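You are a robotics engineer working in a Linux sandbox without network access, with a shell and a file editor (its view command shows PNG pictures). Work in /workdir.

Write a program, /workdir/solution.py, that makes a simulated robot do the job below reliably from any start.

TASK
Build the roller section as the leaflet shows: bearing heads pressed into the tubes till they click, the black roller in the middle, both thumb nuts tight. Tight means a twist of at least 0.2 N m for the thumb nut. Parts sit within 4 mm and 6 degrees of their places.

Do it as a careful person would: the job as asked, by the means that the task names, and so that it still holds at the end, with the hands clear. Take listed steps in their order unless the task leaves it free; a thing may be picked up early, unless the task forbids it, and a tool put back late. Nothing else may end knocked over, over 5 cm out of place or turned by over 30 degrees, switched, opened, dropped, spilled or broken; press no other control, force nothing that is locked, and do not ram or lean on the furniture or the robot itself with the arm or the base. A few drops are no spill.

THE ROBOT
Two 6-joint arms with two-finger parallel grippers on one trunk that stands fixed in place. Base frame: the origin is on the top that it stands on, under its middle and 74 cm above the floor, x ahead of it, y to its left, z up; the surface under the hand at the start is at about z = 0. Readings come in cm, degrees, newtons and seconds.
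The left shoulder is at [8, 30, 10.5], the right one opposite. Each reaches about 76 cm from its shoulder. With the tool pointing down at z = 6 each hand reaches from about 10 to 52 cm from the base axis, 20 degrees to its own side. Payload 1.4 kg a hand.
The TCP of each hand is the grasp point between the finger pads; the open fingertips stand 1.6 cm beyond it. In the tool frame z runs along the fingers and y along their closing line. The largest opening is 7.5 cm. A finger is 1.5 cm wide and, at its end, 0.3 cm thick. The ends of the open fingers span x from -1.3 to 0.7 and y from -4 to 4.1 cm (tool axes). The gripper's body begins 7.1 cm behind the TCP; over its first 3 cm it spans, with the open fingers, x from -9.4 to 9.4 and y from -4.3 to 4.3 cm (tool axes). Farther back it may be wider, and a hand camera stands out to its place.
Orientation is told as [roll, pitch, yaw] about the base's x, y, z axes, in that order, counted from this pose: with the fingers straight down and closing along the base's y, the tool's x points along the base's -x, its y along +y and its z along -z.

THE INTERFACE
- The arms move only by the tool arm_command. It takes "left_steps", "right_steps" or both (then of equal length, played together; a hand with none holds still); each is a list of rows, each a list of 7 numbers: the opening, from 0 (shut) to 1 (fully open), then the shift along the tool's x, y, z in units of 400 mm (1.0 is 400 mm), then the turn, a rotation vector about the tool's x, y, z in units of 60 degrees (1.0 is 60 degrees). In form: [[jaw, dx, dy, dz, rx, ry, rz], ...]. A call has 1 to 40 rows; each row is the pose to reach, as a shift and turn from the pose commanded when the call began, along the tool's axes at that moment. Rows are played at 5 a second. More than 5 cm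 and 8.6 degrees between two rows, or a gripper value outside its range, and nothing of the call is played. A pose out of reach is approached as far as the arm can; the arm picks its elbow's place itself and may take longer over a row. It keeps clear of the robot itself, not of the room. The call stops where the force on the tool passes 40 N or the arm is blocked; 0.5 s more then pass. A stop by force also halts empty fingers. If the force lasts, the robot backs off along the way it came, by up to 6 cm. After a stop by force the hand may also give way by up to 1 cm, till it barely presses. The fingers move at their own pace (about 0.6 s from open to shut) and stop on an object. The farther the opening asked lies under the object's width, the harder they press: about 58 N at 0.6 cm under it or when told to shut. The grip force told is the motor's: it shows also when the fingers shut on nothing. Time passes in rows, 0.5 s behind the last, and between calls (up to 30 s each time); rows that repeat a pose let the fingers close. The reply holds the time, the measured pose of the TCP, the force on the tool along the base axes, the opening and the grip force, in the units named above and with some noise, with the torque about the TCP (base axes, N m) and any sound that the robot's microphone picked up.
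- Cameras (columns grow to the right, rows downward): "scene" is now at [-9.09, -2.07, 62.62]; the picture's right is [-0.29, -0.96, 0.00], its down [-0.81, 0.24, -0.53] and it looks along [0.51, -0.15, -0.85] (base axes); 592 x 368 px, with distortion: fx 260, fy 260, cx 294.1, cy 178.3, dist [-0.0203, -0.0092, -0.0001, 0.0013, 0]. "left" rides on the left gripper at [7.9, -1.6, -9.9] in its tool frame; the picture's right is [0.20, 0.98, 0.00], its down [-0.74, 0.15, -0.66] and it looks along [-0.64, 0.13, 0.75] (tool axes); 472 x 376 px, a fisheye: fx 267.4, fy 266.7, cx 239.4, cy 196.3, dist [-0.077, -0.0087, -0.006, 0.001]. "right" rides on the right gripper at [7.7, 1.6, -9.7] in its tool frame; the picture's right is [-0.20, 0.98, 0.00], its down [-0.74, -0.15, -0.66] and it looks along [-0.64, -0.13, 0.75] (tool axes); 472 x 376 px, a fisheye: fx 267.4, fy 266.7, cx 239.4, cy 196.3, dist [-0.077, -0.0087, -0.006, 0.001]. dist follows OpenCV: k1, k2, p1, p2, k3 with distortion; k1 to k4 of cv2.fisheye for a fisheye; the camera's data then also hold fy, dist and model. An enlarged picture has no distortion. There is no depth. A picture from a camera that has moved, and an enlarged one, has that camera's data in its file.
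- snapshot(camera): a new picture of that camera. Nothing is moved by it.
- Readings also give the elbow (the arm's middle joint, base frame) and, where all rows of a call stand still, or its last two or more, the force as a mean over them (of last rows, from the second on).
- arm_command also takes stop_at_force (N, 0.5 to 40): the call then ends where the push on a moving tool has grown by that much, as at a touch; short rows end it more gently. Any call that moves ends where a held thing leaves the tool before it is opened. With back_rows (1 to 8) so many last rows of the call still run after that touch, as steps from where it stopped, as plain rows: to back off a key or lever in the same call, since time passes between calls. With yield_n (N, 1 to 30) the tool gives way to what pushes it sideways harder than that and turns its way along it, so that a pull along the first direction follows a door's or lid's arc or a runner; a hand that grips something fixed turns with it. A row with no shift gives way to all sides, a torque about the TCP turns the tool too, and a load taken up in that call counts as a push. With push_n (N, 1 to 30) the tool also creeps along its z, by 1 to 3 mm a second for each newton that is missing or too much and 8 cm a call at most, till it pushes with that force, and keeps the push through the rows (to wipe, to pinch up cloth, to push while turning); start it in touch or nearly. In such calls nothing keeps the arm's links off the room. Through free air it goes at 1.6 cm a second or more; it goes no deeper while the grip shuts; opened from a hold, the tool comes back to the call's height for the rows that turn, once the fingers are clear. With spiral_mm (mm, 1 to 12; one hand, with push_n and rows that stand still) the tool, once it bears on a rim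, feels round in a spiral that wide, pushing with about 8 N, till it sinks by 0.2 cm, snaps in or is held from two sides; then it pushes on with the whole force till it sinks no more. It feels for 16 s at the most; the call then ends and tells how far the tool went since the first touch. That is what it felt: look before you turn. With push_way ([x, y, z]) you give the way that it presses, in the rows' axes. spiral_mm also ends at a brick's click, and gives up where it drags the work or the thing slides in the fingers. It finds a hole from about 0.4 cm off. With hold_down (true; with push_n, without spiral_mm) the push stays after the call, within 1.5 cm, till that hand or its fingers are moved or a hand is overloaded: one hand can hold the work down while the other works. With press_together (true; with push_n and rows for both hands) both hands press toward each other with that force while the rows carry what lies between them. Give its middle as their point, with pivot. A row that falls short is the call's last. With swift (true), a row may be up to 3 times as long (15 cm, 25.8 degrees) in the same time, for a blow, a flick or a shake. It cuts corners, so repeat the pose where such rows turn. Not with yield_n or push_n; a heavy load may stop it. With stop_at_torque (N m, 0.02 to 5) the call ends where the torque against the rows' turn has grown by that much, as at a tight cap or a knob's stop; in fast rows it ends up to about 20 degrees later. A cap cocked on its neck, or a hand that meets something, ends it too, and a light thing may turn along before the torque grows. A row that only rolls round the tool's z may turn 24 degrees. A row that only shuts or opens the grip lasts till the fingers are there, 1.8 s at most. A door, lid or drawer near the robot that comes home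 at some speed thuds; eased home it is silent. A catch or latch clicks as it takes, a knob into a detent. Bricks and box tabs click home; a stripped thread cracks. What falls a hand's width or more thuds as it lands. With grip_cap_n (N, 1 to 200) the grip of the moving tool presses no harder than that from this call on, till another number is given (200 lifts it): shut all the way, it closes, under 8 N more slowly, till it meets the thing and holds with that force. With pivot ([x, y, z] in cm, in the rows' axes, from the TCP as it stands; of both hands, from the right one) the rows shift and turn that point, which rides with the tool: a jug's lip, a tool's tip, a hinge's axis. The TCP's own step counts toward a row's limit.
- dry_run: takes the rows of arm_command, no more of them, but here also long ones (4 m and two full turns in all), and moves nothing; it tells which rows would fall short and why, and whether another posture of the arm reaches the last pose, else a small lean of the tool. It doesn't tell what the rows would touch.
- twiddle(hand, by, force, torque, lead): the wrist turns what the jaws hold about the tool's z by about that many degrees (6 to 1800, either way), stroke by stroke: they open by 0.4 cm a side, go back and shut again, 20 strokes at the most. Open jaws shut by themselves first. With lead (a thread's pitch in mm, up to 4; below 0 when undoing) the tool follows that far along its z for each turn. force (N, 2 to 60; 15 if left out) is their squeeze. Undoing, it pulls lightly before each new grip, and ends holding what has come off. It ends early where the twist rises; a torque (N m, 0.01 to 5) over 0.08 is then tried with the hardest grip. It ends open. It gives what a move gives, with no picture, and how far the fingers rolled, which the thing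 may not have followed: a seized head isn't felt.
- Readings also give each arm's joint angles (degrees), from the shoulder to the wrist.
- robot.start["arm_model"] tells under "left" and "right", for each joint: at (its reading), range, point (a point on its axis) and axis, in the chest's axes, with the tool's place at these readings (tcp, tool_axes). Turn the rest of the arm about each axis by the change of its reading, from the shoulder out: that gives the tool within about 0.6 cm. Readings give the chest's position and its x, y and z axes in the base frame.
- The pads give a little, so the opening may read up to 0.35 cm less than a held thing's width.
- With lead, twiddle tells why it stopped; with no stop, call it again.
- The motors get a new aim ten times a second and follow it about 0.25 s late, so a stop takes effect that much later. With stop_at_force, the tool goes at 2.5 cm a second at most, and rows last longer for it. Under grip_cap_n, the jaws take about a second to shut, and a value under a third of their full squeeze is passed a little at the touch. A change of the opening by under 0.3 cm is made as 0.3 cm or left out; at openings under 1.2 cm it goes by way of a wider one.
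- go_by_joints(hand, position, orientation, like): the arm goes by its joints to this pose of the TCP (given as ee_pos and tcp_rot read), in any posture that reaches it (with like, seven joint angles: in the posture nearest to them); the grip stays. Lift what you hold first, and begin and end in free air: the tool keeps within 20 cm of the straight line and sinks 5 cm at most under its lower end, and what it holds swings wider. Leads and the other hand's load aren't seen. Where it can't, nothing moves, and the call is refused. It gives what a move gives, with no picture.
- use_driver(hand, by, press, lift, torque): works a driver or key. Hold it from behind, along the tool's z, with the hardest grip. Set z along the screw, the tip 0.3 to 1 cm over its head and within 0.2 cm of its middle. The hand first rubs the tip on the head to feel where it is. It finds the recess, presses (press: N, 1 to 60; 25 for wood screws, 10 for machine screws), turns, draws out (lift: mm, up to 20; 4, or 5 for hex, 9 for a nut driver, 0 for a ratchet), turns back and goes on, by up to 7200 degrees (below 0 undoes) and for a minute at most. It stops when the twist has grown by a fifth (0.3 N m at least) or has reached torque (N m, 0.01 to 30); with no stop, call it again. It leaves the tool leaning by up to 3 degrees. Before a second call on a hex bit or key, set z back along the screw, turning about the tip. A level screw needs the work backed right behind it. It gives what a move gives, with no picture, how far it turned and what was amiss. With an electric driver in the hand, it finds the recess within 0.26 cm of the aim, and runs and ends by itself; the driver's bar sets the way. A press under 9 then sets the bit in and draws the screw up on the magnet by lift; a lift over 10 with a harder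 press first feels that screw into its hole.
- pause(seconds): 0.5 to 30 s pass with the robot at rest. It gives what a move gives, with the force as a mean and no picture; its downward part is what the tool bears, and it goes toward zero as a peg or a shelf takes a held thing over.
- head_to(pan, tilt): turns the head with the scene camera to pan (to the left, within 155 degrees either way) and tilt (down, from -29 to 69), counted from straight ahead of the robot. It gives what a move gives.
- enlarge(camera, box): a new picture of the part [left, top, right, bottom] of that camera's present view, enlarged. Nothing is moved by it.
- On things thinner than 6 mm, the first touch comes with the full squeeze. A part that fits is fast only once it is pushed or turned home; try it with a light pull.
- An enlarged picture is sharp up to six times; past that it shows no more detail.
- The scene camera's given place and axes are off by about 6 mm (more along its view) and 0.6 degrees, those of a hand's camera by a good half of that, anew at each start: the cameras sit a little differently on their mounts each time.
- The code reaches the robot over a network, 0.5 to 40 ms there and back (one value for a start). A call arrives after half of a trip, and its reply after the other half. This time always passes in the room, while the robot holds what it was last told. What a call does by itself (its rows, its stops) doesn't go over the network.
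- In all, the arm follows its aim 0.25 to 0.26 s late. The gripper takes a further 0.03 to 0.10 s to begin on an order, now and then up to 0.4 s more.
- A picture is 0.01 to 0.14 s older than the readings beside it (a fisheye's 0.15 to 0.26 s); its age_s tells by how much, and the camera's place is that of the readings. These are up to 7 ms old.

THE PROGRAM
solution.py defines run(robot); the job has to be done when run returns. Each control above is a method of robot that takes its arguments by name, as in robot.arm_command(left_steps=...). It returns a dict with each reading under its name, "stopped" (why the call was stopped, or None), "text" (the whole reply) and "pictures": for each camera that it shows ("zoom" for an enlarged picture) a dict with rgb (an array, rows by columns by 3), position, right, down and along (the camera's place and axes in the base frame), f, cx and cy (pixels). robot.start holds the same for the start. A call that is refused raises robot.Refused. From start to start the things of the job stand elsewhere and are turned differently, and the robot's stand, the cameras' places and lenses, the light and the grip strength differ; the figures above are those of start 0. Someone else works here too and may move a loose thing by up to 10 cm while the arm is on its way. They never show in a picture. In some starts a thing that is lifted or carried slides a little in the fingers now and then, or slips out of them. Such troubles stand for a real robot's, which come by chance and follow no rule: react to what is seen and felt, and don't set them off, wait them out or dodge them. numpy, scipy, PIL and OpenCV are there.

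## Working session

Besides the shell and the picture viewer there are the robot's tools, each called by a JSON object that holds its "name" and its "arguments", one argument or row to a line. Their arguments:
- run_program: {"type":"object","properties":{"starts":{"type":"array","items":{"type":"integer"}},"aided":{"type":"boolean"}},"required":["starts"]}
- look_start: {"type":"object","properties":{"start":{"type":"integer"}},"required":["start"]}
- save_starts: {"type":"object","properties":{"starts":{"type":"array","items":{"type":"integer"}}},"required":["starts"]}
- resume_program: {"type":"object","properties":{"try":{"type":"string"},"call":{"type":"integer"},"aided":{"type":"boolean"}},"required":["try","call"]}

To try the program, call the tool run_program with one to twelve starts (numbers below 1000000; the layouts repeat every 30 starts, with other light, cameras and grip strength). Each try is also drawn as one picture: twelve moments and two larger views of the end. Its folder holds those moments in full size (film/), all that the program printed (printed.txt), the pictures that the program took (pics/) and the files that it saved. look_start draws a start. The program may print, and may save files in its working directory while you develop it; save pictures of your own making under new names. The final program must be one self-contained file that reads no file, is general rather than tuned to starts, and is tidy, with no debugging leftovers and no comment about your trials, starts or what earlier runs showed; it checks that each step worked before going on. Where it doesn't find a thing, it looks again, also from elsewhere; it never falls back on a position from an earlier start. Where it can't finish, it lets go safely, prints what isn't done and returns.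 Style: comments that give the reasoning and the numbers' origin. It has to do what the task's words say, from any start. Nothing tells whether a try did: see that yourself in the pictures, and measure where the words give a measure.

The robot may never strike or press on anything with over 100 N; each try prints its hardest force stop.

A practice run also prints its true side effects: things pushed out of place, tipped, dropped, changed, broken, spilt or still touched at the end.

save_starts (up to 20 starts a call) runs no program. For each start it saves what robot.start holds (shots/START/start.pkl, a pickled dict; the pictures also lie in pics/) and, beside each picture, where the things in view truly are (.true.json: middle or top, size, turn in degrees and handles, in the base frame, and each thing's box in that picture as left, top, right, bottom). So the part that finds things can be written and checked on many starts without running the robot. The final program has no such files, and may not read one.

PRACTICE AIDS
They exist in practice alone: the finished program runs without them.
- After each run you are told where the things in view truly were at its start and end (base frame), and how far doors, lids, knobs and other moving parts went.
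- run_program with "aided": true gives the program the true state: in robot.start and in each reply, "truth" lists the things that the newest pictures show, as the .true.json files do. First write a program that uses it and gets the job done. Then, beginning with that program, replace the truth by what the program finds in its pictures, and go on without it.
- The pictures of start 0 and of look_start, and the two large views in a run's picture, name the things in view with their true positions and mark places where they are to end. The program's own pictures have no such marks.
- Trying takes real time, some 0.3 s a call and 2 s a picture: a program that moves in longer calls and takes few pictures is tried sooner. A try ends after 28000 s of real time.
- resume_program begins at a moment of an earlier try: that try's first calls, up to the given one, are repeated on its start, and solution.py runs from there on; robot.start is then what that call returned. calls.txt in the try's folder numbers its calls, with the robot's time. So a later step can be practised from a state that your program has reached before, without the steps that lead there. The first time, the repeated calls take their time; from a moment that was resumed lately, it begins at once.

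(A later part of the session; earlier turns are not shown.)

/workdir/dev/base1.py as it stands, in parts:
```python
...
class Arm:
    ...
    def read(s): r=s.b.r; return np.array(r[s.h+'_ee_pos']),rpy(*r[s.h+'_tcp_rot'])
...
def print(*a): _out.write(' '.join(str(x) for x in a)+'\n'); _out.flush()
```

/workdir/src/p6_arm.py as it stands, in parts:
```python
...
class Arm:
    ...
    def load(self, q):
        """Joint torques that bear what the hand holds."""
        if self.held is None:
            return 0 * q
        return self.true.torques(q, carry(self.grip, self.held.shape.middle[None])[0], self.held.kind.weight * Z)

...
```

```bash
cd /workdir && awk -F'[][|]' '$2>=392 && $2<=433' runs/030_start44/out.txt | cut -c1-200; cat tmp/w.py; cat tmp/k6.py
```

```text
[392|713]   took black tube 4.89 5.00 [ 0.03 -0.03 -0.28]
[395|717]   sight black tube 0.87 0.80 189 [ 0.03  0.06 -0.07] 0.17 err[-0.86  0.25  0.22] t91
[395|717] hover right black tube 0.89 [ 24.97 -12.57   4.1 ] [-1.    0.09  0.  ] [ 0.34 -0.03 -0.94]
[398|724]   sight black tube 0.87 0.82 191 [ 0.01 -0.03  0.01] 1.94 err[-0.72  0.17  0.08] t94
[398|724]   sight frame 0.66 0.92 250 [0.11 0.04 0.04] 0.08 err[-0.63  0.27  0.13] t0
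[399|728]    settle 0.85 [ 0.74  0.32 -0.55]
[400|729]    settle 0.79 [ 0.67  0.34 -0.38]
[401|730]    settle 0.73 [ 0.62  0.36 -0.11]
[402|731]    settle 0.68 [ 0.59  0.33 -0.07]
[403|732]    settle 0.63 [ 0.55  0.3  -0.07]
[404|733]    settle 0.58 [0.49 0.3  0.04]
[405|734]    settle 0.21 [-0.18 -0.11 -0.06]
[407|735]   sight black tube 0.85 0.84 169 [ 0.03 -0.03  0.09] 6.50 err[-0.73  0.28  0.04] t96
[407|735]   sight frame 0.69 0.96 211 [0.05 0.11 0.03] 0.07 err[-0.68  0.34  0.12] t0
[407|735]    settle 0.56 [-0.22 -0.05 -0.17]
[408|737]    settle 0.25 [-0.12 -0.16  0.3 ]
[409|738]    settle 0.29 [-0.18 -0.2   0.19]
[410|739]    settle 0.28 [-0.19 -0.19  0.13]
[411|740]    settle 0.28 [-0.19 -0.19  0.13]
[412|741]    settle 0.23 [-0.16 -0.15 -0.04]
[413|742]    settle 0.22 [-0.16 -0.15 -0.04]
[414|746]   > arm_command heard: pop
[417|748]   sight black tube 0.60 0.80 149 [-0.19 -0.   -0.  ] 4.70 err[-0.9   0.21  0.11] t82
[417|748]   descent black tube [ 0.02 -0.03  1.79  0.14 -0.01 -0.04] [-1.6, -1.6, 5.0]
[420|754]   sight black tube 0.46 0.73 186 [ 0.5  -0.1  -0.09] 0.48 err[-0.33  0.24  0.07] t89
[420|754]   sight frame 0.70 0.88 192 [0.07 0.09 0.05] 0.16 err[-0.67  0.33  0.14] t0
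[420|754]    settle 0.37 [-0.36  0.   -0.16]
[421|756]    settle 0.17 [-0.13  0.09  0.01]
[422|757]    settle 0.17 [-0.16  0.04 -0.01]
[423|758]    settle 0.17 [-0.16  0.04 -0.01]
[424|759]    settle 0.17 [-0.16  0.04 -0.01]
[425|760]    settle 0.13 [-0.09 -0.09 -0.03]
[426|760]    settle 0.13 [-0.09 -0.1  -0.03]
[430|767]   sight black tube 0.41 0.78 186 [ 0.06 -0.11 -0.04] 0.98 err[-0.8   0.24  0.11] t88
[430|767]   descent black tube [0.33 0.   1.81 0.33 0.01 1.36] [0.2, -2.5, 5.7]
[433|772]   sight black tube 0.45 0.76 184 [ 0.12 -0.05 -0.06] 0.22 err[-0.78  0.27  0.03] t89
[433|772]   sight frame 0.68 0.96 194 [0.07 0.09 0.05] 0.09 err[-0.67  0.32  0.14] t0
import sys,pickle,json,time,glob
for f in sorted(glob.glob('/workdir/src/p[0-9]*.py')): exec(compile(open(f).read(),f,'exec'))
src=open('/workdir/tmp/v.py').read(); exec(src[src.index('np.set_print'):])
def note(*a): print(*[f'{x:.2f}' if isinstance(x,(float,np.floating)) else x for x in a])
class Run:
    def __init__(s,name):
        s.dir=glob.glob(f'/workdir/runs/{name}*')[0] if not glob.glob(f'/workdir/runs/{name}') else f'/workdir/runs/{name}'; d=pickle.load(open(s.dir+'/dbg.pkl','rb')); s.__dict__.update(d); s.start=int(s.dir.split('start')[1].split('_')[0])
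    def picture(s,i):
        p=dict(s.views[i][0]); n=p['rgb']
        f=s.dir+'/'+n if isinstance(n,str) else sorted((f for f in glob.glob(f'{s.dir}/pics/*.png') if '/000_' not in f),key=lambda f:int(f.split('/')[-1].split('_')[0]))[n-1]
        p['rgb']=cv2.imread(f)[...,::-1].copy(); return p
    def view(s,i): return View(s.picture(i),*s.views[i][1:])
    def start_reply(s):
        r=dict(s.log[0][2]); r['pictures']={c:dict(p,rgb=np.zeros(p['rgb'],np.uint8)) for c,p in r['pictures'].items()}; return r
    def cell(s):
        class R: start=s.start_reply(); Refused=KeyError
        return Cell(R)
    def shape(s,n): return eval(n)
    def show(s,f,size=450,**k):
        v=s.view(f['view']); return overlay(v,[(s.shape(f['shape']),f['T'])],others=[O(s.shape(n),T) for n,T in f['others'] if n],size=size,label=f"{f['n']} {f['shape']} {f['edges']:.2f} {f['colour']:.2f} {f['count']}",**k)
def tiles_of(d,first=0,n=8):
    fs=sorted(glob.glob(d+'/pics/*_zoom.png'),key=lambda f:int(f.split('/')[-1].split('_')[0]))[first:first+n]
    return [dict(json.load(open(f[:-3]+'json')),rgb=cv2.imread(f)[...,::-1].copy()) for f in fs]
def surveys(names):
    for name in names:
        d=f'/workdir/runs/{name}'; t=tiles_of(d); R=Run(name); yield R.start,View(stitched(t),camera_pose(t[0]),R.views[0][2])
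SURVEYS=['013_start0','013_start2','013_start8','013_start14','013_start17','013_start18','012_start13']

def ASM(n): return Assembly([(FRAME,pose())]+[st[1:] for st in STEPS[:n]])
import re
def run_surveys(R):
    """(view index, last call before, steps done, frame pose)"""
    txt=open(R.dir+'/out.txt').read(); done=[(int(a),int(b)) for a,b in re.findall(r"\[(\d+)\|\d+\] CHECKPOINT done (\d)",txt)]
    fr=re.findall(r"\[(\d+)\|\d+\] frame [\d.]+ \[(.*?)\] \[(.*?)\]",txt); calls=[]; k=0
    for i,(n,a,r) in enumerate(R.log):
        if n=='enlarge' and a['camera']=='scene':
            k+=1
            if k%8==0: calls.append(i)
    idx=[i for i,v in enumerate(R.views) if isinstance(v[0]['rgb'],str)]; out=[]
    for i,n in zip(idx,calls):
        f=[f for f in fr if int(f[0])<=n]; p,x=(np.array(a.split(),float) for a in f[-1][1:])
        out.append((i,n,max([0]+[b for a,b in done if a<n]),pose(p*(1,1,0),np.arctan2(x[1],x[0])*Z)))
    return out
exec(open('/workdir/tmp/w.py').read())
R=Run(sys.argv[1]); ims=[]
for n in map(int,sys.argv[2:]):
    fs=[f for f in R.fits if f['n']==n]; v=R.view(fs[0]['view']); im=np.ascontiguousarray(v.rgb[...,::-1].copy()); k=800/im.shape[1]; im=cv2.resize(im,None,fx=k,fy=k,interpolation=cv2.INTER_CUBIC)
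    done=set()
    for f in fs:
        if f['shape'] in done: continue
        done.add(f['shape'])
        for p in v.project(f['T'],v.edges(R.shape(f['shape']),f['T'],[O(R.shape(a),T) for a,T in f['others'] if a])[0]): cv2.circle(im,(int((p[0]+.5)*k),int((p[1]+.5)*k)),1,(255,0,255) if len(done)==1 else (0,0,255),-1)
    ims.append(im)
sheet(ims,cols=2)
```

```bash
cd /workdir && OMP_NUM_THREADS=1 python tmp/k6.py 030_start44 398 407 417 420
```

```text
(no output)
```

View /workdir/tmp/m.png

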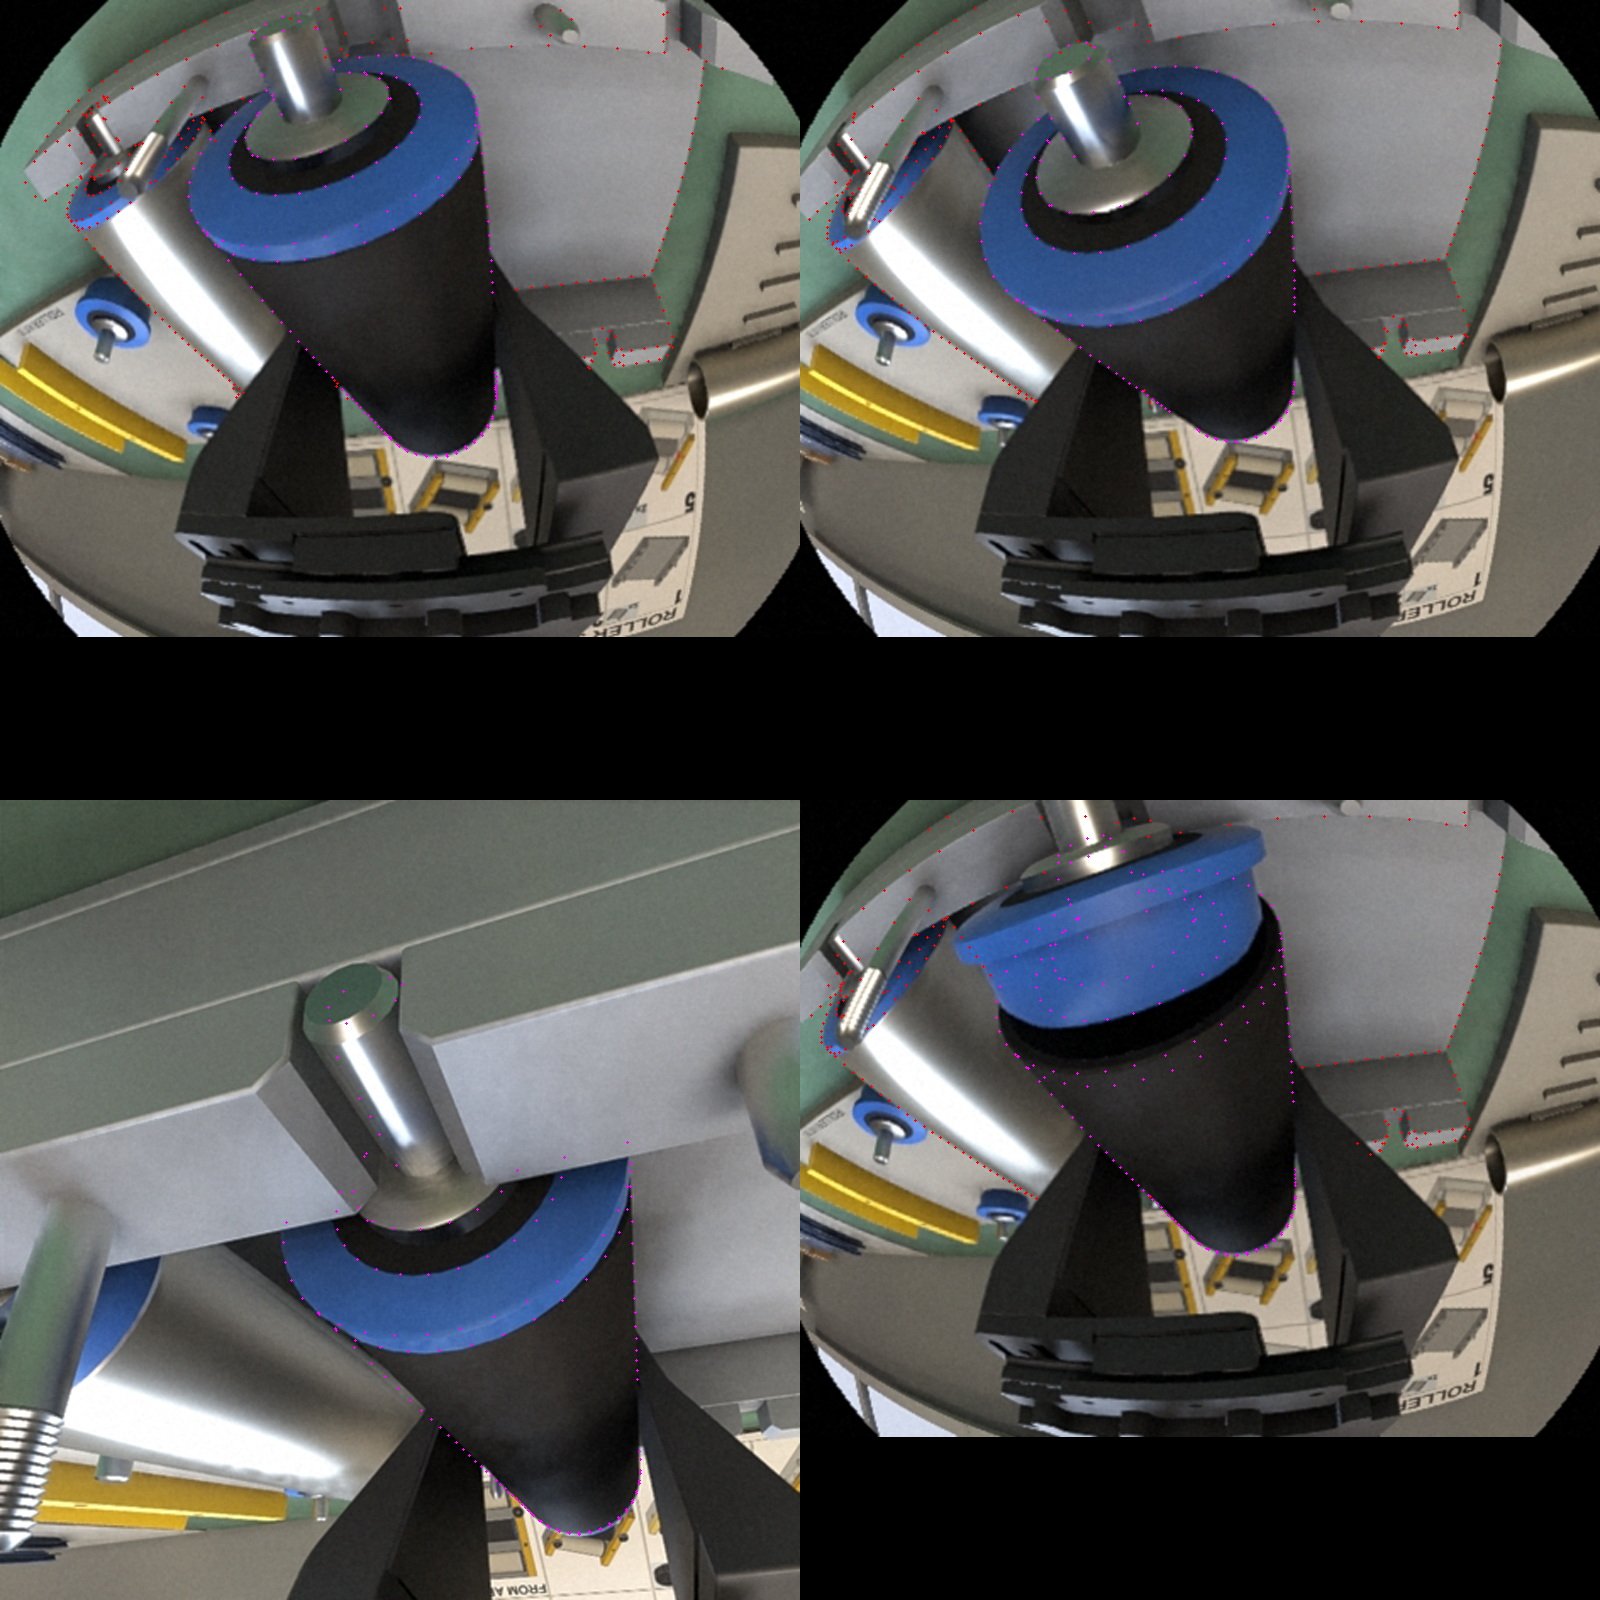

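```bash
cd /workdir && grep -n "SETBACK\|real \|CHECKPOINT" runs/030_start48/out.txt; awk '/CHECKPOINT done 3/{f=1} f' runs/030_start48/out.txt | grep -v settle | cut -c1-200 | head -90; grep -c "pop" runs/0[23]*/out.txt | grep -v ":0"
```

```text
28:[47|84] CHECKPOINT calibrated
39:[80|140] CHECKPOINT calibrated
74:[128|230] CHECKPOINT pressed
111:[181|338] SETBACK the left arm stopped: stopped in row 16 (left hand): the arm was blocked; the commanded pose is now the measured one
190:[236|426] CHECKPOINT done 1
284:[296|531] CHECKPOINT pressed
367:[352|640] CHECKPOINT pressed
427:[391|700] CHECKPOINT done 2
512:[448|801] CHECKPOINT pressed
595:[504|915] CHECKPOINT pressed
644:[534|964] CHECKPOINT done 3
714:[580|1030] CHECKPOINT done 4
741:[601|1064] SETBACK the frame is not where it should be
758:[617|1088] SETBACK the frame is not where it should be
775:[633|1112] SETBACK the frame is not where it should be
792:[649|1137] SETBACK the frame is not where it should be
809:[665|1162] SETBACK the frame is not where it should be
826:[681|1187] SETBACK the frame is not where it should be
843:[697|1210] SETBACK the frame is not where it should be
860:[713|1234] SETBACK the frame is not where it should be
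877:[729|1258] SETBACK the frame is not where it should be
894:[745|1282] SETBACK the frame is not where it should be
910:[766|1314] real 1998.74 cpu 238.49
[534|964] CHECKPOINT done 3
[535|972]   > arm_command stops so far: 2
[543|972]   sight frame 0.60 0.95 781 [-0.02  0.    0.02] 0.24 err[-0.44 -0.57  0.11] t0
[543|972]   sight frame 0.90 1.00 83 [-0.42 -0.23  0.4 ] 1.09 err[16.6  34.9  -1.04] t0
[543|972]   sight side guide 0.97 1.00 182 [-0.13  0.08  0.16] 0.16 err[-0.74 -0.65  0.22] t0
[543|972]   sight side guide 0.97 1.00 182 [-0.12  0.1   0.16] 0.45 err[-0.83 -0.59  0.29] t0
[543|972]   sight thumb nut 0.86 1.00 77 [-0.16 -0.07  0.12] 0.24 err[-0.22 -0.62  0.14] t0
[543|972]   sight thumb nut 0.83 0.97 76 [-0.08 -0.08  0.11] 0.57 err[-0.2  -0.53  0.09] t18
[543|972]   sight frame 0.80 1.00 104 [-0.06  0.03 -0.05] 0.10 err[11.33 27.51 -3.85] t0
[543|972]   sight frame 0.78 0.96 104 [ 0.04 -0.03 -0.05] 0.14 err[ 11.05 -27.62  -3.85] t0
[543|972] pick right side guide [ 37.29 -36.89   2.53] 2.43 2.75 [-0.98  0.    3.58] [0.98 0.   0.17]
[544|983]   > arm_command stops so far: 2
[545|984]   > pause stops so far: 2
[546|984]   sight side guide 0.93 1.00 126 [ 0.07 -0.14 -0.07] 0.85 err[-0.64 -0.83  0.06] t0
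[547|986]   > arm_command stops so far: 2
[548|988]   > arm_command stops so far: 2
[549|989]   > arm_command stops so far: 2
[549|989]   took side guide 1.74 1.80 [ 0.02 -0.1  -0.09]
[550|992]   > arm_command stops so far: 2
[551|993]   > pause stops so far: 2
[552|993]   sight side guide 0.85 1.00 81 [-0.03  0.   -0.02] 0.40 err[-0.58 -0.76  0.12] t2
[552|993] hover right side guide 1.66 [25.59 -7.36  6.2 ] [1.   0.02 0.  ] [ 0.18 -0.01 -0.98]
[553|997]   > arm_command stops so far: 2
[554|998]   > pause stops so far: 2
[555|998]   sight side guide 0.85 1.00 81 [ 0.  0. -0.] 0.19 err[-0.44 -0.56  0.13] t1
[555|998]   sight frame 0.62 0.98 379 [0.05 0.04 0.07] 0.11 err[-0.39 -0.51  0.16] t0
[556|1001]   > arm_command stops so far: 2
[557|1002]   > arm_command stops so far: 2
[558|1003]   > arm_command stops so far: 2
[559|1004]   > arm_command stops so far: 2
[560|1005]   > arm_command stops so far: 2
[561|1006]   > arm_command stops so far: 2
[562|1010]   > arm_command stops so far: 2
[563|1011]   > pause stops so far: 2
[564|1011]   sight side guide 0.90 1.00 81 [ 0.09 -0.08 -0.08] 0.17 err[-0.37 -0.62  0.  ] t0
[564|1011]   descent side guide [ 0.03 -0.2   1.71  0.03 -0.2   1.71  0.03 -0.2   1.71  0.03 -0.17  1.74] [-0.2, -0.4, 0.1]
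[565|1011]   sight side guide 0.89 1.00 81 [ 0.   -0.08 -0.  ] 0.10 err[-0.36 -0.62  0.  ] t0
[565|1011]   sight frame 0.63 0.97 309 [ 0.06  0.05 -0.01] 0.19 err[-0.37 -0.49  0.08] t0
[566|1013]   > arm_command stops so far: 2
[567|1014]   > arm_command stops so far: 2
[568|1015]   > arm_command stops so far: 2
[569|1016]   > arm_command stops so far: 2
[570|1017]   > arm_command stops so far: 2
[571|1018]   > arm_command stops so far: 2
[572|1021]   > arm_command stops so far: 2
[573|1023]   > arm_command stops so far: 2
[574|1024]   > pause stops so far: 2
[575|1024]   sight side guide 0.80 1.00 79 [-0.07 -0.01  0.09] 0.68 err[-0.44 -0.52  0.03] t4
[575|1024]   descent side guide [-0.06  0.04  0.18 -0.06  0.03  0.25] [1.4, 1.7, 2.9]
[576|1026]   > arm_command stops so far: 2
[577|1027]   > arm_command stops so far: 2
[578|1029]   > arm_command stops so far: 2
[579|1030]   > pause stops so far: 2
[580|1030]   sight side guide 0.89 1.00 127 [ 0.14 -0.07  0.02] 0.91 err[-0.3  -0.59  0.05] t4
[580|1030] CHECKPOINT done 4
[581|1036]   > arm_command stops so far: 2
[589|1036]   sight frame 0.61 0.83 843 [-0.18 -0.02  0.27] 0.80 err[-0.57 -0.67  0.36] t0
[589|1036]   sight frame 0.89 1.00 83 [-0.43 -0.23  0.41] 1.11 err[16.59 34.9  -1.03] t0
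[589|1036]   sight side guide 0.98 1.00 182 [-0.13  0.09  0.17] 0.17 err[-0.75 -0.65  0.23] t0
[589|1036]   sight thumb nut 0.87 1.00 77 [-0.18 -0.07  0.13] 0.26 err[-0.23 -0.62  0.14] t0
[589|1036]   sight thumb nut 0.79 0.97 76 [-0.07 -0.06  0.09] 0.67 err[-7.19  6.19 -0.93] t0
[589|1036]   sight frame 0.80 1.00 104 [-0.07  0.03 -0.05] 0.09 err[11.32 27.51 -3.85] t0
[589|1036]   sight frame 0.78 1.00 106 [ 0.04 -0.03 -0.06] 0.09 err[ 11.05 -27.62  -3.86] t0
[589|1036] pick right side guide [ 40.48 -32.04   2.46] 2.61 3.70 [-1.13  0.   -4.4 ] [0.87 0.   0.5 ]
[590|1047]   > arm_command stops so far: 2
[591|1048]   > pause stops so far: 2
[592|1048]   sight side guide 0.90 1.00 169 [-0.09  0.03  0.12] 0.21 err[-0.7  -0.71  0.17] t0
[593|1050]   > arm_command stops so far: 2
[594|1052]   > arm_command stops so far: 2
[595|1054]   > arm_command stops so far: 2
[595|1054]   took side guide 1.74 1.80 [-0.07 -0.02 -0.14]
[596|1057]   > arm_command stops so far: 2
[597|1058]   > pause stops so far: 2
[598|1058]   sight side guide 0.91 1.00 76 [ 0.16  0.02 -0.11] 0.45 err[-0.57 -0.73  0.14] t1
[598|1058] hover right side guide 2.00 [25.33  9.04  6.2 ] [1.   0.02 0.  ] [ 0.49  0.   -0.87]
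[599|1063]   > arm_command stops so far: 2
[600|1064]   > pause stops so far: 2
[601|1064]   sight side guide 0.91 0.96 77 [-0.01 -0.01 -0.05] 0.20 err[-0.31 -0.49  0.04] t1
[601|1064]   sight frame 0.48 0.81 448 [ 0.01 -0.    0.17] 0.24 err[-0.44 -0.6   0.26] t0
[601|1064] SETBACK the frame is not where it should be
[602|1067]   > arm_command stops so far: 2
[603|1068]   > arm_command stops so far: 2
[604|1070]   > arm_command stops so far: 2
[605|1071]   > go_by_joints stops so far: 2
[606|1076]   > arm_command stops so far: 2
[614|1076]   sight frame 0.60 0.86 843 [-0.18 -0.02  0.27] 0.80 err[-0.57 -0.67  0.36] t0
[614|1076]   sight frame 0.89 1.00 83 [-0.43 -0.23  0.41] 1.11 err[16.59 34.9  -1.03] t0
[614|1076]   sight thumb nut 0.84 1.00 76 [-0.16 -0.06  0.12] 0.09 err[-0.22 -0.61  0.13] t0
[614|1076]   sight thumb nut 0.81 0.97 76 [-0.07 -0.05  0.09] 0.65 err[-0.19 -0.51  0.07] t18
[614|1076]   sight frame 0.80 1.00 104 [-0.06  0.03 -0.06] 0.09 err[11.33 27.51 -3.86] t0
runs/028_start15/out.txt:1
runs/030_start44/out.txt:1
```

View /workdir/runs/030_start48/film.png

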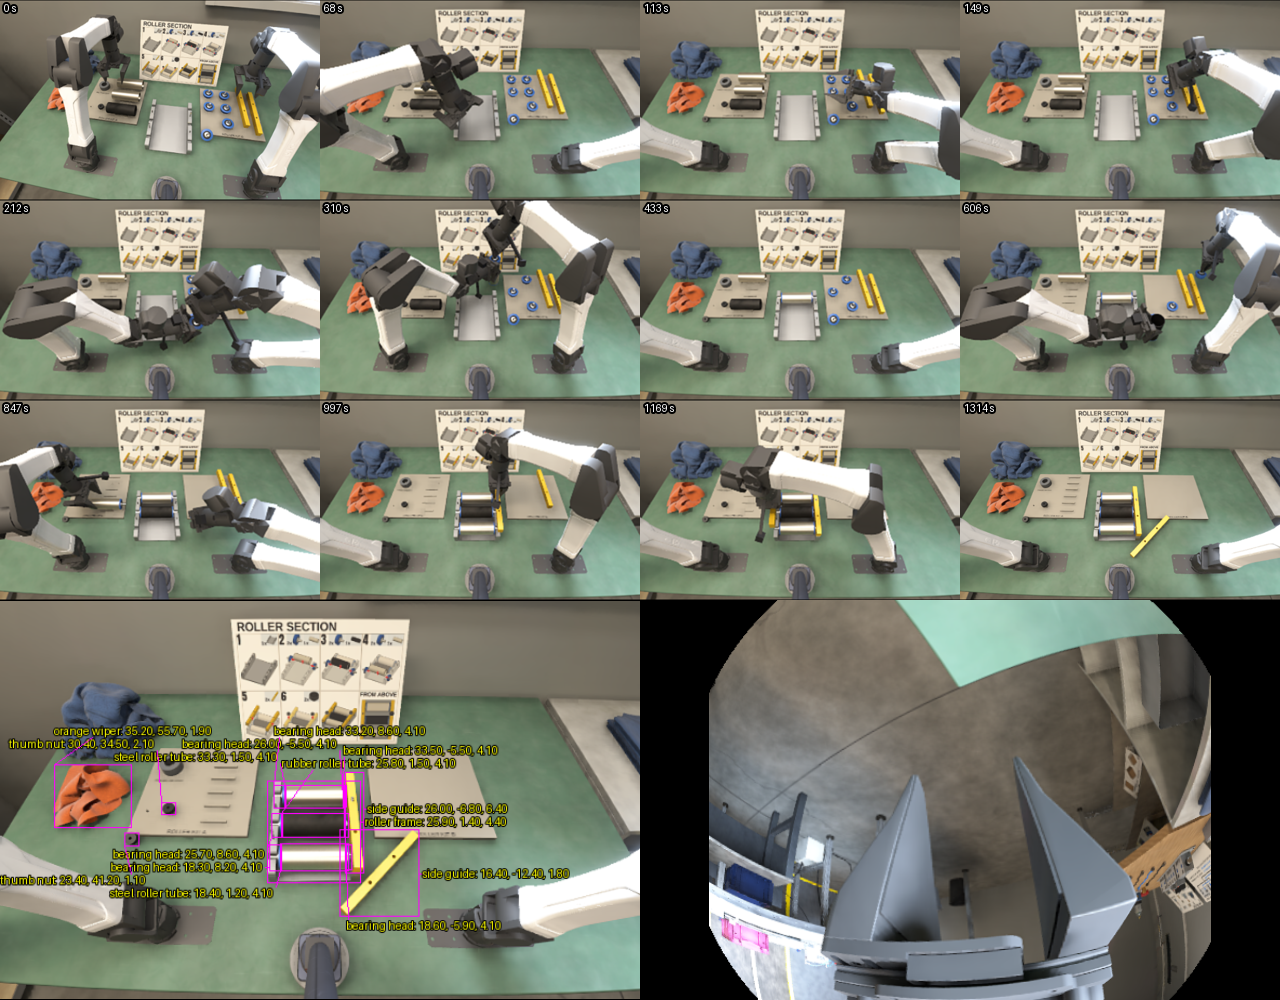

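```bash
cd /workdir && OMP_NUM_THREADS=1 python tmp/k6.py 030_start48 555 580 601 633; grep -n -B12 -A6 pop runs/028_start15/out.txt | cut -c1-200; grep "sight frame" runs/030_start48/out.txt | awk '$6>200' | tail -22 | cut -c1-120
```

```text
852-[1121|1912]    twist 50 0.03 -0.12 [ 0.06  0.01 -0.04]
853-[1122|1914]    twist 58 0.20 0.06 [-0.08  0.04 -0.05]
854-[1123|1915]    twist 66 0.21 0.06 [-0.01 -0.03 -0.06]
855-[1123|1915]   stroke 1680.00 0 0.15 err[-0.17  0.31 -0.1 ] t0 err[-0.09  0.09  0.34] t0
856-[1126|1922]    settle 0.26 [ 0.23  0.1  -0.04]
857-[1127|1923]    settle 0.13 [ 0.02 -0.08 -0.09]
858-[1129|1926]    twist 2 0.20 0.05 [-0.03  0.    0.06]
859-[1130|1928]    twist 10 0.27 0.12 [0.04 0.02 0.04]
860-[1131|1929]    twist 12 0.19 0.04 [-0.03  0.05  0.03]
861-[1132|1931]    twist 20 0.18 0.03 [0.01 0.03 0.02]
862-[1133|1933]    twist 28 0.21 0.06 [-0.05  0.04  0.01]
863-[1134|1935]    twist 36 0.33 0.18 [-0.04  0.07  0.02]
864:[1135|1936]   > arm_command heard: pop
865-[1135|1936]    twist 38 0.32 0.17 [0.01 0.05 0.01]
866-[1136|1937]    twist 40 0.35 0.20 [0.02 0.05 0.02]
867-[1137|1939]    twist 42 0.35 0.19 [ 0.    0.03 -0.01]
868-[1138|1940]    twist 44 0.49 0.33 [ 0.01  0.03 -0.02]
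869-[1139|1941]    twist 46 0.60 0.45 [ 0.    0.03 -0.01]
870-[1139|1941]   stroke 1864.00 1 0.15 err[-0.17  0.31 -0.1 ] t0 err[-0.09  0.09  0.34] t0
[555|998]   sight frame 0.62 0.98 379 [0.05 0.04 0.07] 0.11 err[-0.39 -0.51  0.16] t0
[565|1011]   sight frame 0.63 0.97 309 [ 0.06  0.05 -0.01] 0.19 err[-0.37 -0.49  0.08] t0
[589|1036]   sight frame 0.61 0.83 843 [-0.18 -0.02  0.27] 0.80 err[-0.57 -0.67  0.36] t0
[601|1064]   sight frame 0.48 0.81 448 [ 0.01 -0.    0.17] 0.24 err[-0.44 -0.6   0.26] t0
[614|1076]   sight frame 0.60 0.86 843 [-0.18 -0.02  0.27] 0.80 err[-0.57 -0.67  0.36] t0
[617|1088]   sight frame 0.45 0.81 444 [ 0.04 -0.18  0.14] 0.14 err[-0.41 -0.79  0.23] t0
[630|1100]   sight frame 0.60 0.83 844 [-0.18 -0.02  0.27] 0.79 err[-0.57 -0.67  0.36] t0
[633|1112]   sight frame 0.45 0.86 442 [ 0.11 -0.1   0.21] 0.16 err[-0.33 -0.7   0.3 ] t0
[646|1124]   sight frame 0.60 0.87 843 [-0.18 -0.02  0.27] 0.80 err[-0.57 -0.67  0.36] t0
[649|1137]   sight frame 0.47 0.79 446 [ 0.07 -0.05  0.27] 0.13 err[-0.37 -0.65  0.36] t0
[662|1149]   sight frame 0.60 0.84 843 [-0.18 -0.02  0.28] 0.80 err[-0.57 -0.67  0.37] t0
[665|1162]   sight frame 0.46 0.83 445 [ 0.04 -0.07  0.16] 0.22 err[-0.41 -0.67  0.25] t0
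[678|1174]   sight frame 0.60 0.86 843 [-0.18 -0.02  0.27] 0.82 err[-0.57 -0.67  0.36] t0
[681|1187]   sight frame 0.47 0.76 449 [ 0.02 -0.04  0.2 ] 0.14 err[-0.42 -0.64  0.29] t0
[694|1199]   sight frame 0.61 0.86 843 [-0.18 -0.02  0.27] 0.79 err[-0.57 -0.67  0.36] t0
[697|1210]   sight frame 0.44 0.81 446 [-0.02 -0.01  0.18] 0.23 err[-0.46 -0.61  0.27] t0
[710|1222]   sight frame 0.61 0.83 843 [-0.18 -0.02  0.27] 0.81 err[-0.57 -0.67  0.36] t0
[713|1234]   sight frame 0.46 0.79 449 [ 0.01 -0.05  0.17] 0.15 err[-0.43 -0.65  0.26] t0
[726|1246]   sight frame 0.60 0.83 844 [-0.18 -0.02  0.27] 0.79 err[-0.57 -0.67  0.36] t0
[729|1258]   sight frame 0.46 0.83 447 [ 0.08 -0.08  0.16] 0.20 err[-0.36 -0.67  0.25] t0
[742|1270]   sight frame 0.60 0.84 844 [-0.18 -0.02  0.27] 0.79 err[-0.57 -0.67  0.36] t0
[745|1282]   sight frame 0.45 0.81 447 [ 0.01 -0.03  0.15] 0.24 err[-0.44 -0.62  0.24] t0
```

View /workdir/tmp/m.png

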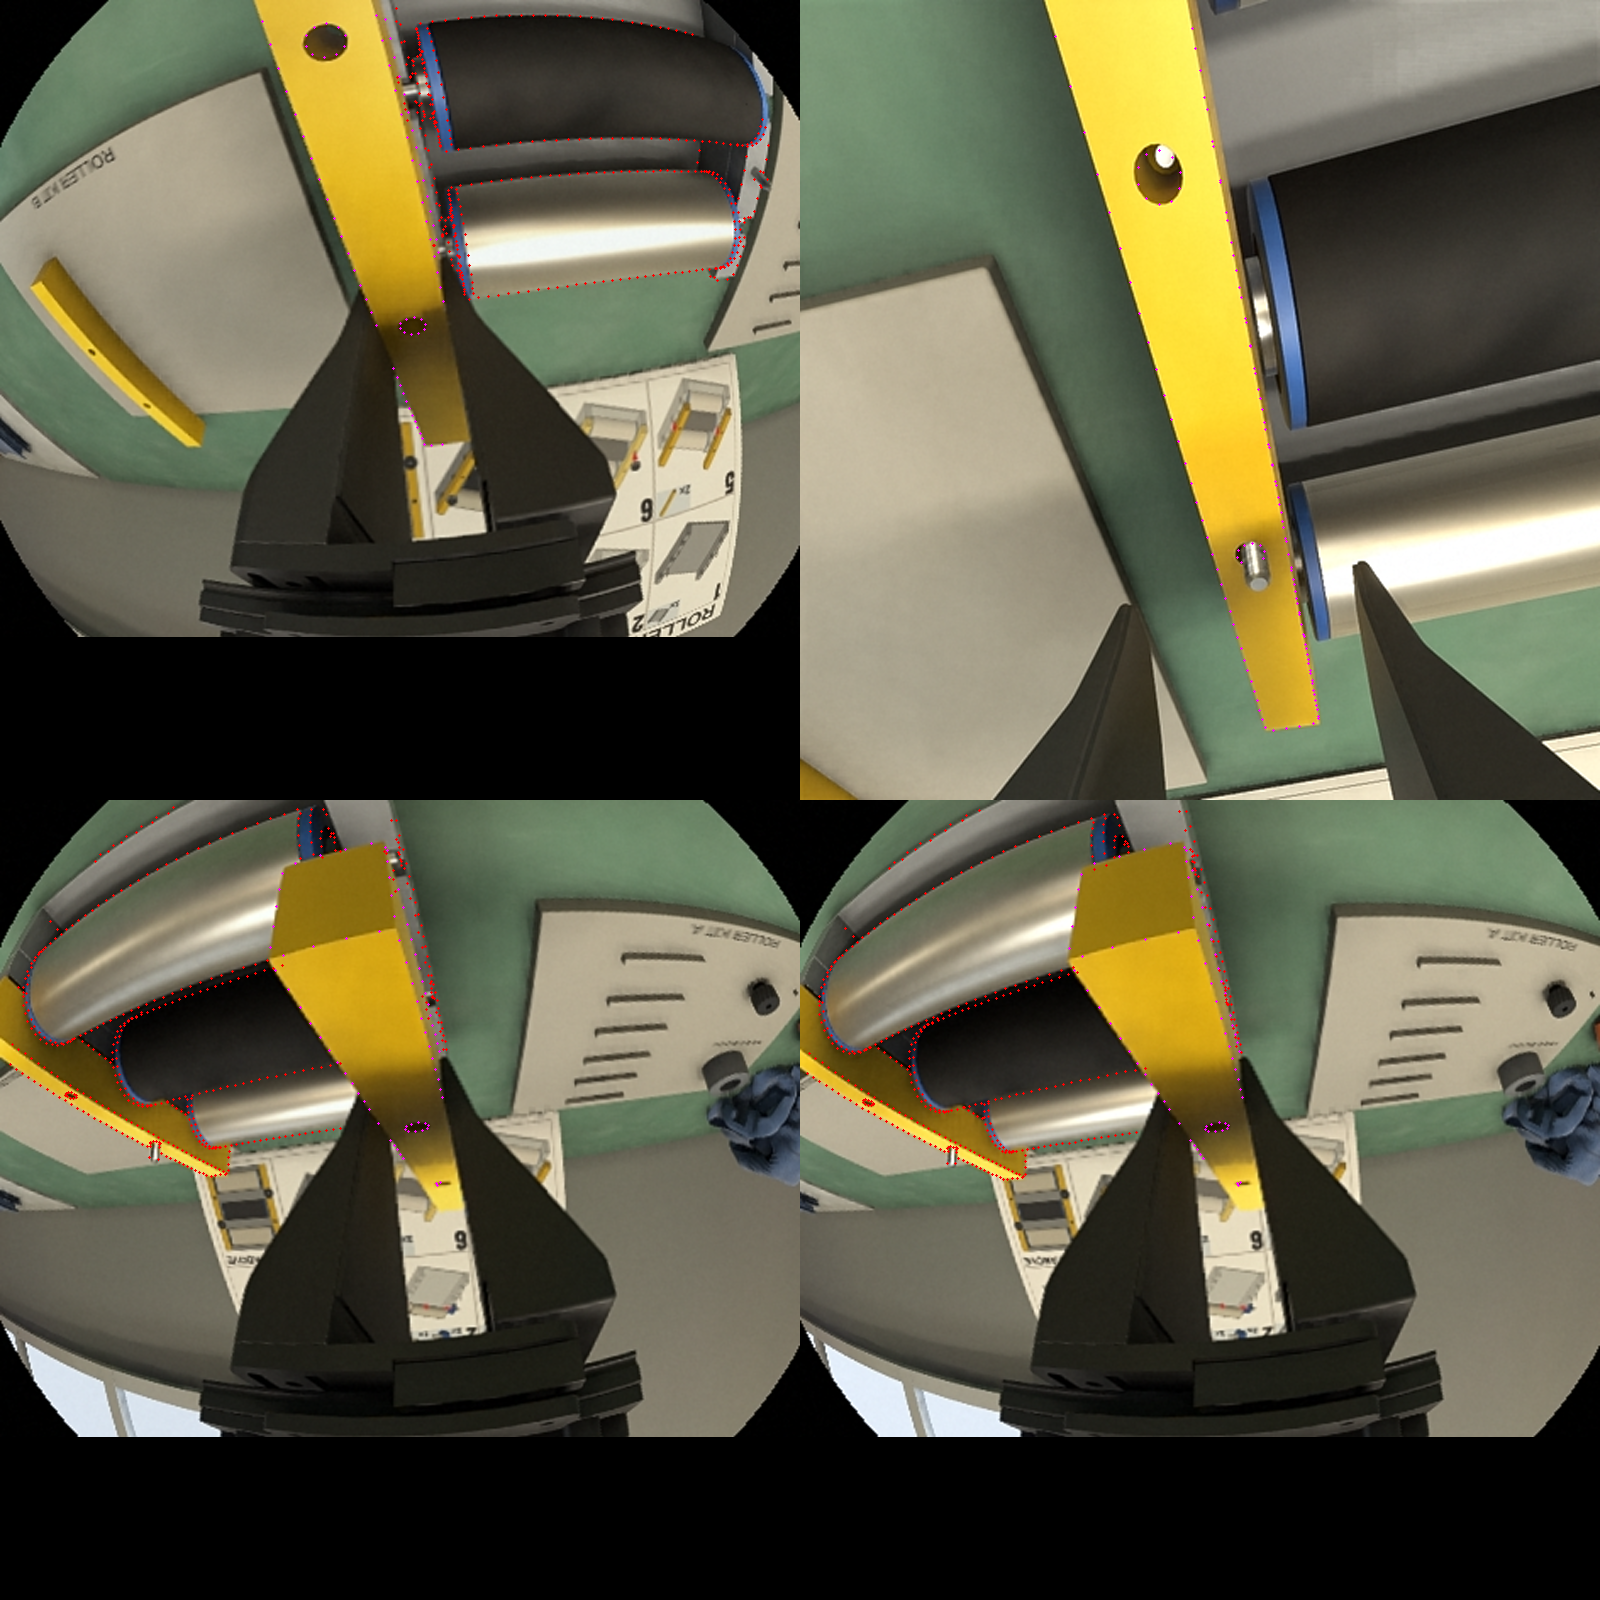

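```bash
cd /workdir && cat > tmp/m2.py <<'E'
import pickle,sys,numpy as np,glob
np.set_printoptions(precision=2,suppress=True,linewidth=200)
D=pickle.load(open('runs/030_start48/dbg.pkl','rb'))
for t in D['log'][589][2]['truth']: print({k:v for k,v in t.items() if k not in('box','boxes')})
E
python tmp/m2.py | cut -c1-420; grep -h "heard" runs/0[23]*/out.txt | sed 's/.*heard: //; s/ \/.*//' | sort | uniq -c
```

```text
{'name': 'roller frame', 'centre': [25.9, 1.4, 4.4], 'size': [18.0, 22.5, 8.7], 'yaw': 91.0, 'tilt': 0, 'foot_top_z': [0.0, 8.7]}
{'name': 'steel roller tube', 'centre': [18.4, 1.2, 4.1], 'size': [5.0, 5.0, 13.0], 'yaw': 1.0, 'tilt': 90, 'foot_top_z': [0.8, 7.3]}
{'name': 'rubber roller tube', 'centre': [25.8, 1.5, 4.1], 'size': [5.0, 5.0, 13.0], 'yaw': -179.0, 'tilt': 90, 'foot_top_z': [1.3, 6.9]}
{'name': 'steel roller tube', 'centre': [33.3, 1.5, 4.1], 'size': [5.0, 5.0, 13.0], 'yaw': -179.0, 'tilt': 90, 'foot_top_z': [1.5, 6.7]}
{'name': 'side guide', 'centre': [41.1, -31.3, 2.4], 'size': [1.8, 22.5, 2.4], 'yaw': -88.0, 'tilt': 0, 'foot_top_z': [1.2, 3.6]}
{'name': 'side guide', 'centre': [26.0, -6.8, 6.4], 'size': [1.8, 22.5, 2.4], 'yaw': -89.0, 'tilt': 4, 'foot_top_z': [5.1, 7.7]}
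{'name': 'bearing head', 'centre': [33.5, -5.5, 4.1], 'size': [5.0, 5.0, 3.8], 'yaw': 1.0, 'tilt': 90, 'foot_top_z': [1.2, 7.0]}
{'name': 'bearing head', 'centre': [25.7, 8.6, 4.1], 'size': [5.0, 5.0, 3.8], 'yaw': 1.0, 'tilt': 90, 'foot_top_z': [0.6, 7.6]}
{'name': 'bearing head', 'centre': [26.0, -5.5, 4.1], 'size': [5.0, 5.0, 3.8], 'yaw': -179.0, 'tilt': 90, 'foot_top_z': [1.4, 6.8]}
{'name': 'bearing head', 'centre': [33.2, 8.6, 4.1], 'size': [5.0, 5.0, 3.8], 'yaw': 1.0, 'tilt': 90, 'foot_top_z': [1.1, 7.1]}
{'name': 'bearing head', 'centre': [18.6, -5.9, 4.1], 'size': [5.0, 5.0, 3.8], 'yaw': 1.0, 'tilt': 90, 'foot_top_z': [0.6, 7.6]}
{'name': 'bearing head', 'centre': [18.3, 8.2, 4.1], 'size': [5.0, 5.0, 3.8], 'yaw': 1.0, 'tilt': 90, 'foot_top_z': [0.7, 7.5]}
{'name': 'thumb nut', 'centre': [30.4, 34.5, 2.1], 'size': [2.7, 2.7, 1.8], 'yaw': 90.0, 'tilt': 0, 'foot_top_z': [1.2, 3.0]}
{'name': 'orange wiper', 'centre': [35.2, 55.7, 1.9], 'corners': [[25.3, 53.6, 2.6], [37.9, 47.1, 2.0], [45.1, 65.6, 0.1], [26.5, 61.3, 0.1]], 'top_z': 8.3, 'own_corners': [[25.3, 53.6, 2.6], [26.5, 61.3, 0.1], [45.1, 65.6, 0.1], [32.3, 51.2, 1.0]], 'lies_open': 0.28}
      2 pop
    161 snap
      6 thud
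```

```bash
cd /workdir && cat > tmp/m3.py <<'E'
import pickle,sys,numpy as np,glob,re
np.set_printoptions(precision=2,suppress=True,linewidth=200)
# guides' height/tilt when laid, rollers' axial offsets
for d in sorted(glob.glob('runs/028_*')+glob.glob('runs/030_*')):
    try: D=pickle.load(open(d+'/dbg.pkl','rb'))
    except Exception as e: continue
    txt=open(d+'/out.txt').read(); m=re.findall(r"\[(\d+)\|\d+\] CHECKPOINT done 5",txt)
    if not m: continue
    n=int(m[0])+9; tr=D['log'][n][2].get('truth')
    while not tr: n-=1; tr=D['log'][n][2].get('truth')
    fr=[t for t in tr if t['name']=='roller frame'][0]; a=np.radians(fr['yaw']); ax=np.array([np.cos(a),np.sin(a),0]); c=np.array(fr['centre'])
    print(d, 'guides',[(round(float((t['centre']-c)@ax),2),t['centre'][2],t['tilt']) for t in tr if t['name']=='side guide'],'rollers',[round(float((t['centre']-c)@ax),2) for t in tr if 'tube' in t['name'] and 'board' not in t['name']], 'pop' in txt)
E
python tmp/m3.py
```

```text
runs/028_start10 guides [(8.26, 6.4, 1), (-8.17, 6.2, 0)] rollers [0.18, 0.09, 0.01] False
runs/028_start11 guides [(-8.21, 6.4, 4), (8.31, 6.2, 0)] rollers [-0.06, -0.1, -0.04] False
runs/028_start12 guides [(8.21, 6.2, 0), (-8.3, 6.3, 4)] rollers [-0.16, 0.0, -0.04] False
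runs/028_start15 guides [(-8.32, 6.2, 0), (8.2, 6.4, 3)] rollers [-0.13, 0.0, 0.11] True
runs/028_start19 guides [(8.29, 6.2, 0), (-8.29, 6.2, 0)] rollers [0.05, 0.0, 0.06] False
runs/028_start7 guides [(-8.29, 6.4, 4), (8.23, 6.2, 0)] rollers [-0.05, -0.09, 0.05] False
runs/028_start9 guides [(8.2, 6.2, 0), (-8.3, 6.2, 0)] rollers [-0.1, -0.1, 0.0] False
runs/030_start30 guides [(-8.3, 6.2, 0), (8.2, 6.2, 0)] rollers [-0.07, -0.1, -0.03] False
runs/030_start31 guides [(8.2, 6.2, 0), (-8.28, 6.2, 0)] rollers [-0.05, 0.0, -0.05] False
runs/030_start33 guides [(8.22, 6.4, 4), (-8.22, 6.2, 0)] rollers [0.08, 0.0, 0.12] False
runs/030_start34 guides [(-8.17, 6.2, 0), (8.29, 6.2, 0)] rollers [0.05, 0.0, 0.04] False
runs/030_start36 guides [(-8.2, 6.3, 3), (8.2, 6.4, 4)] rollers [0.03, 0.11, -0.03] False
runs/030_start40 guides [(8.26, 6.2, 0), (-8.17, 6.2, 0)] rollers [-0.05, 0.09, 0.14] False
runs/030_start41 guides [(-8.31, 6.4, 3), (8.21, 6.2, 0)] rollers [-0.13, -0.1, -0.06] False
runs/030_start44 guides [(8.14, 6.2, 0), (-8.34, 6.2, 0)] rollers [-0.01, 0.19, -0.18] True
runs/030_start46 guides [(8.2, 6.2, 0), (-8.2, 6.4, 4)] rollers [-0.03, 0.0, 0.01] False
```

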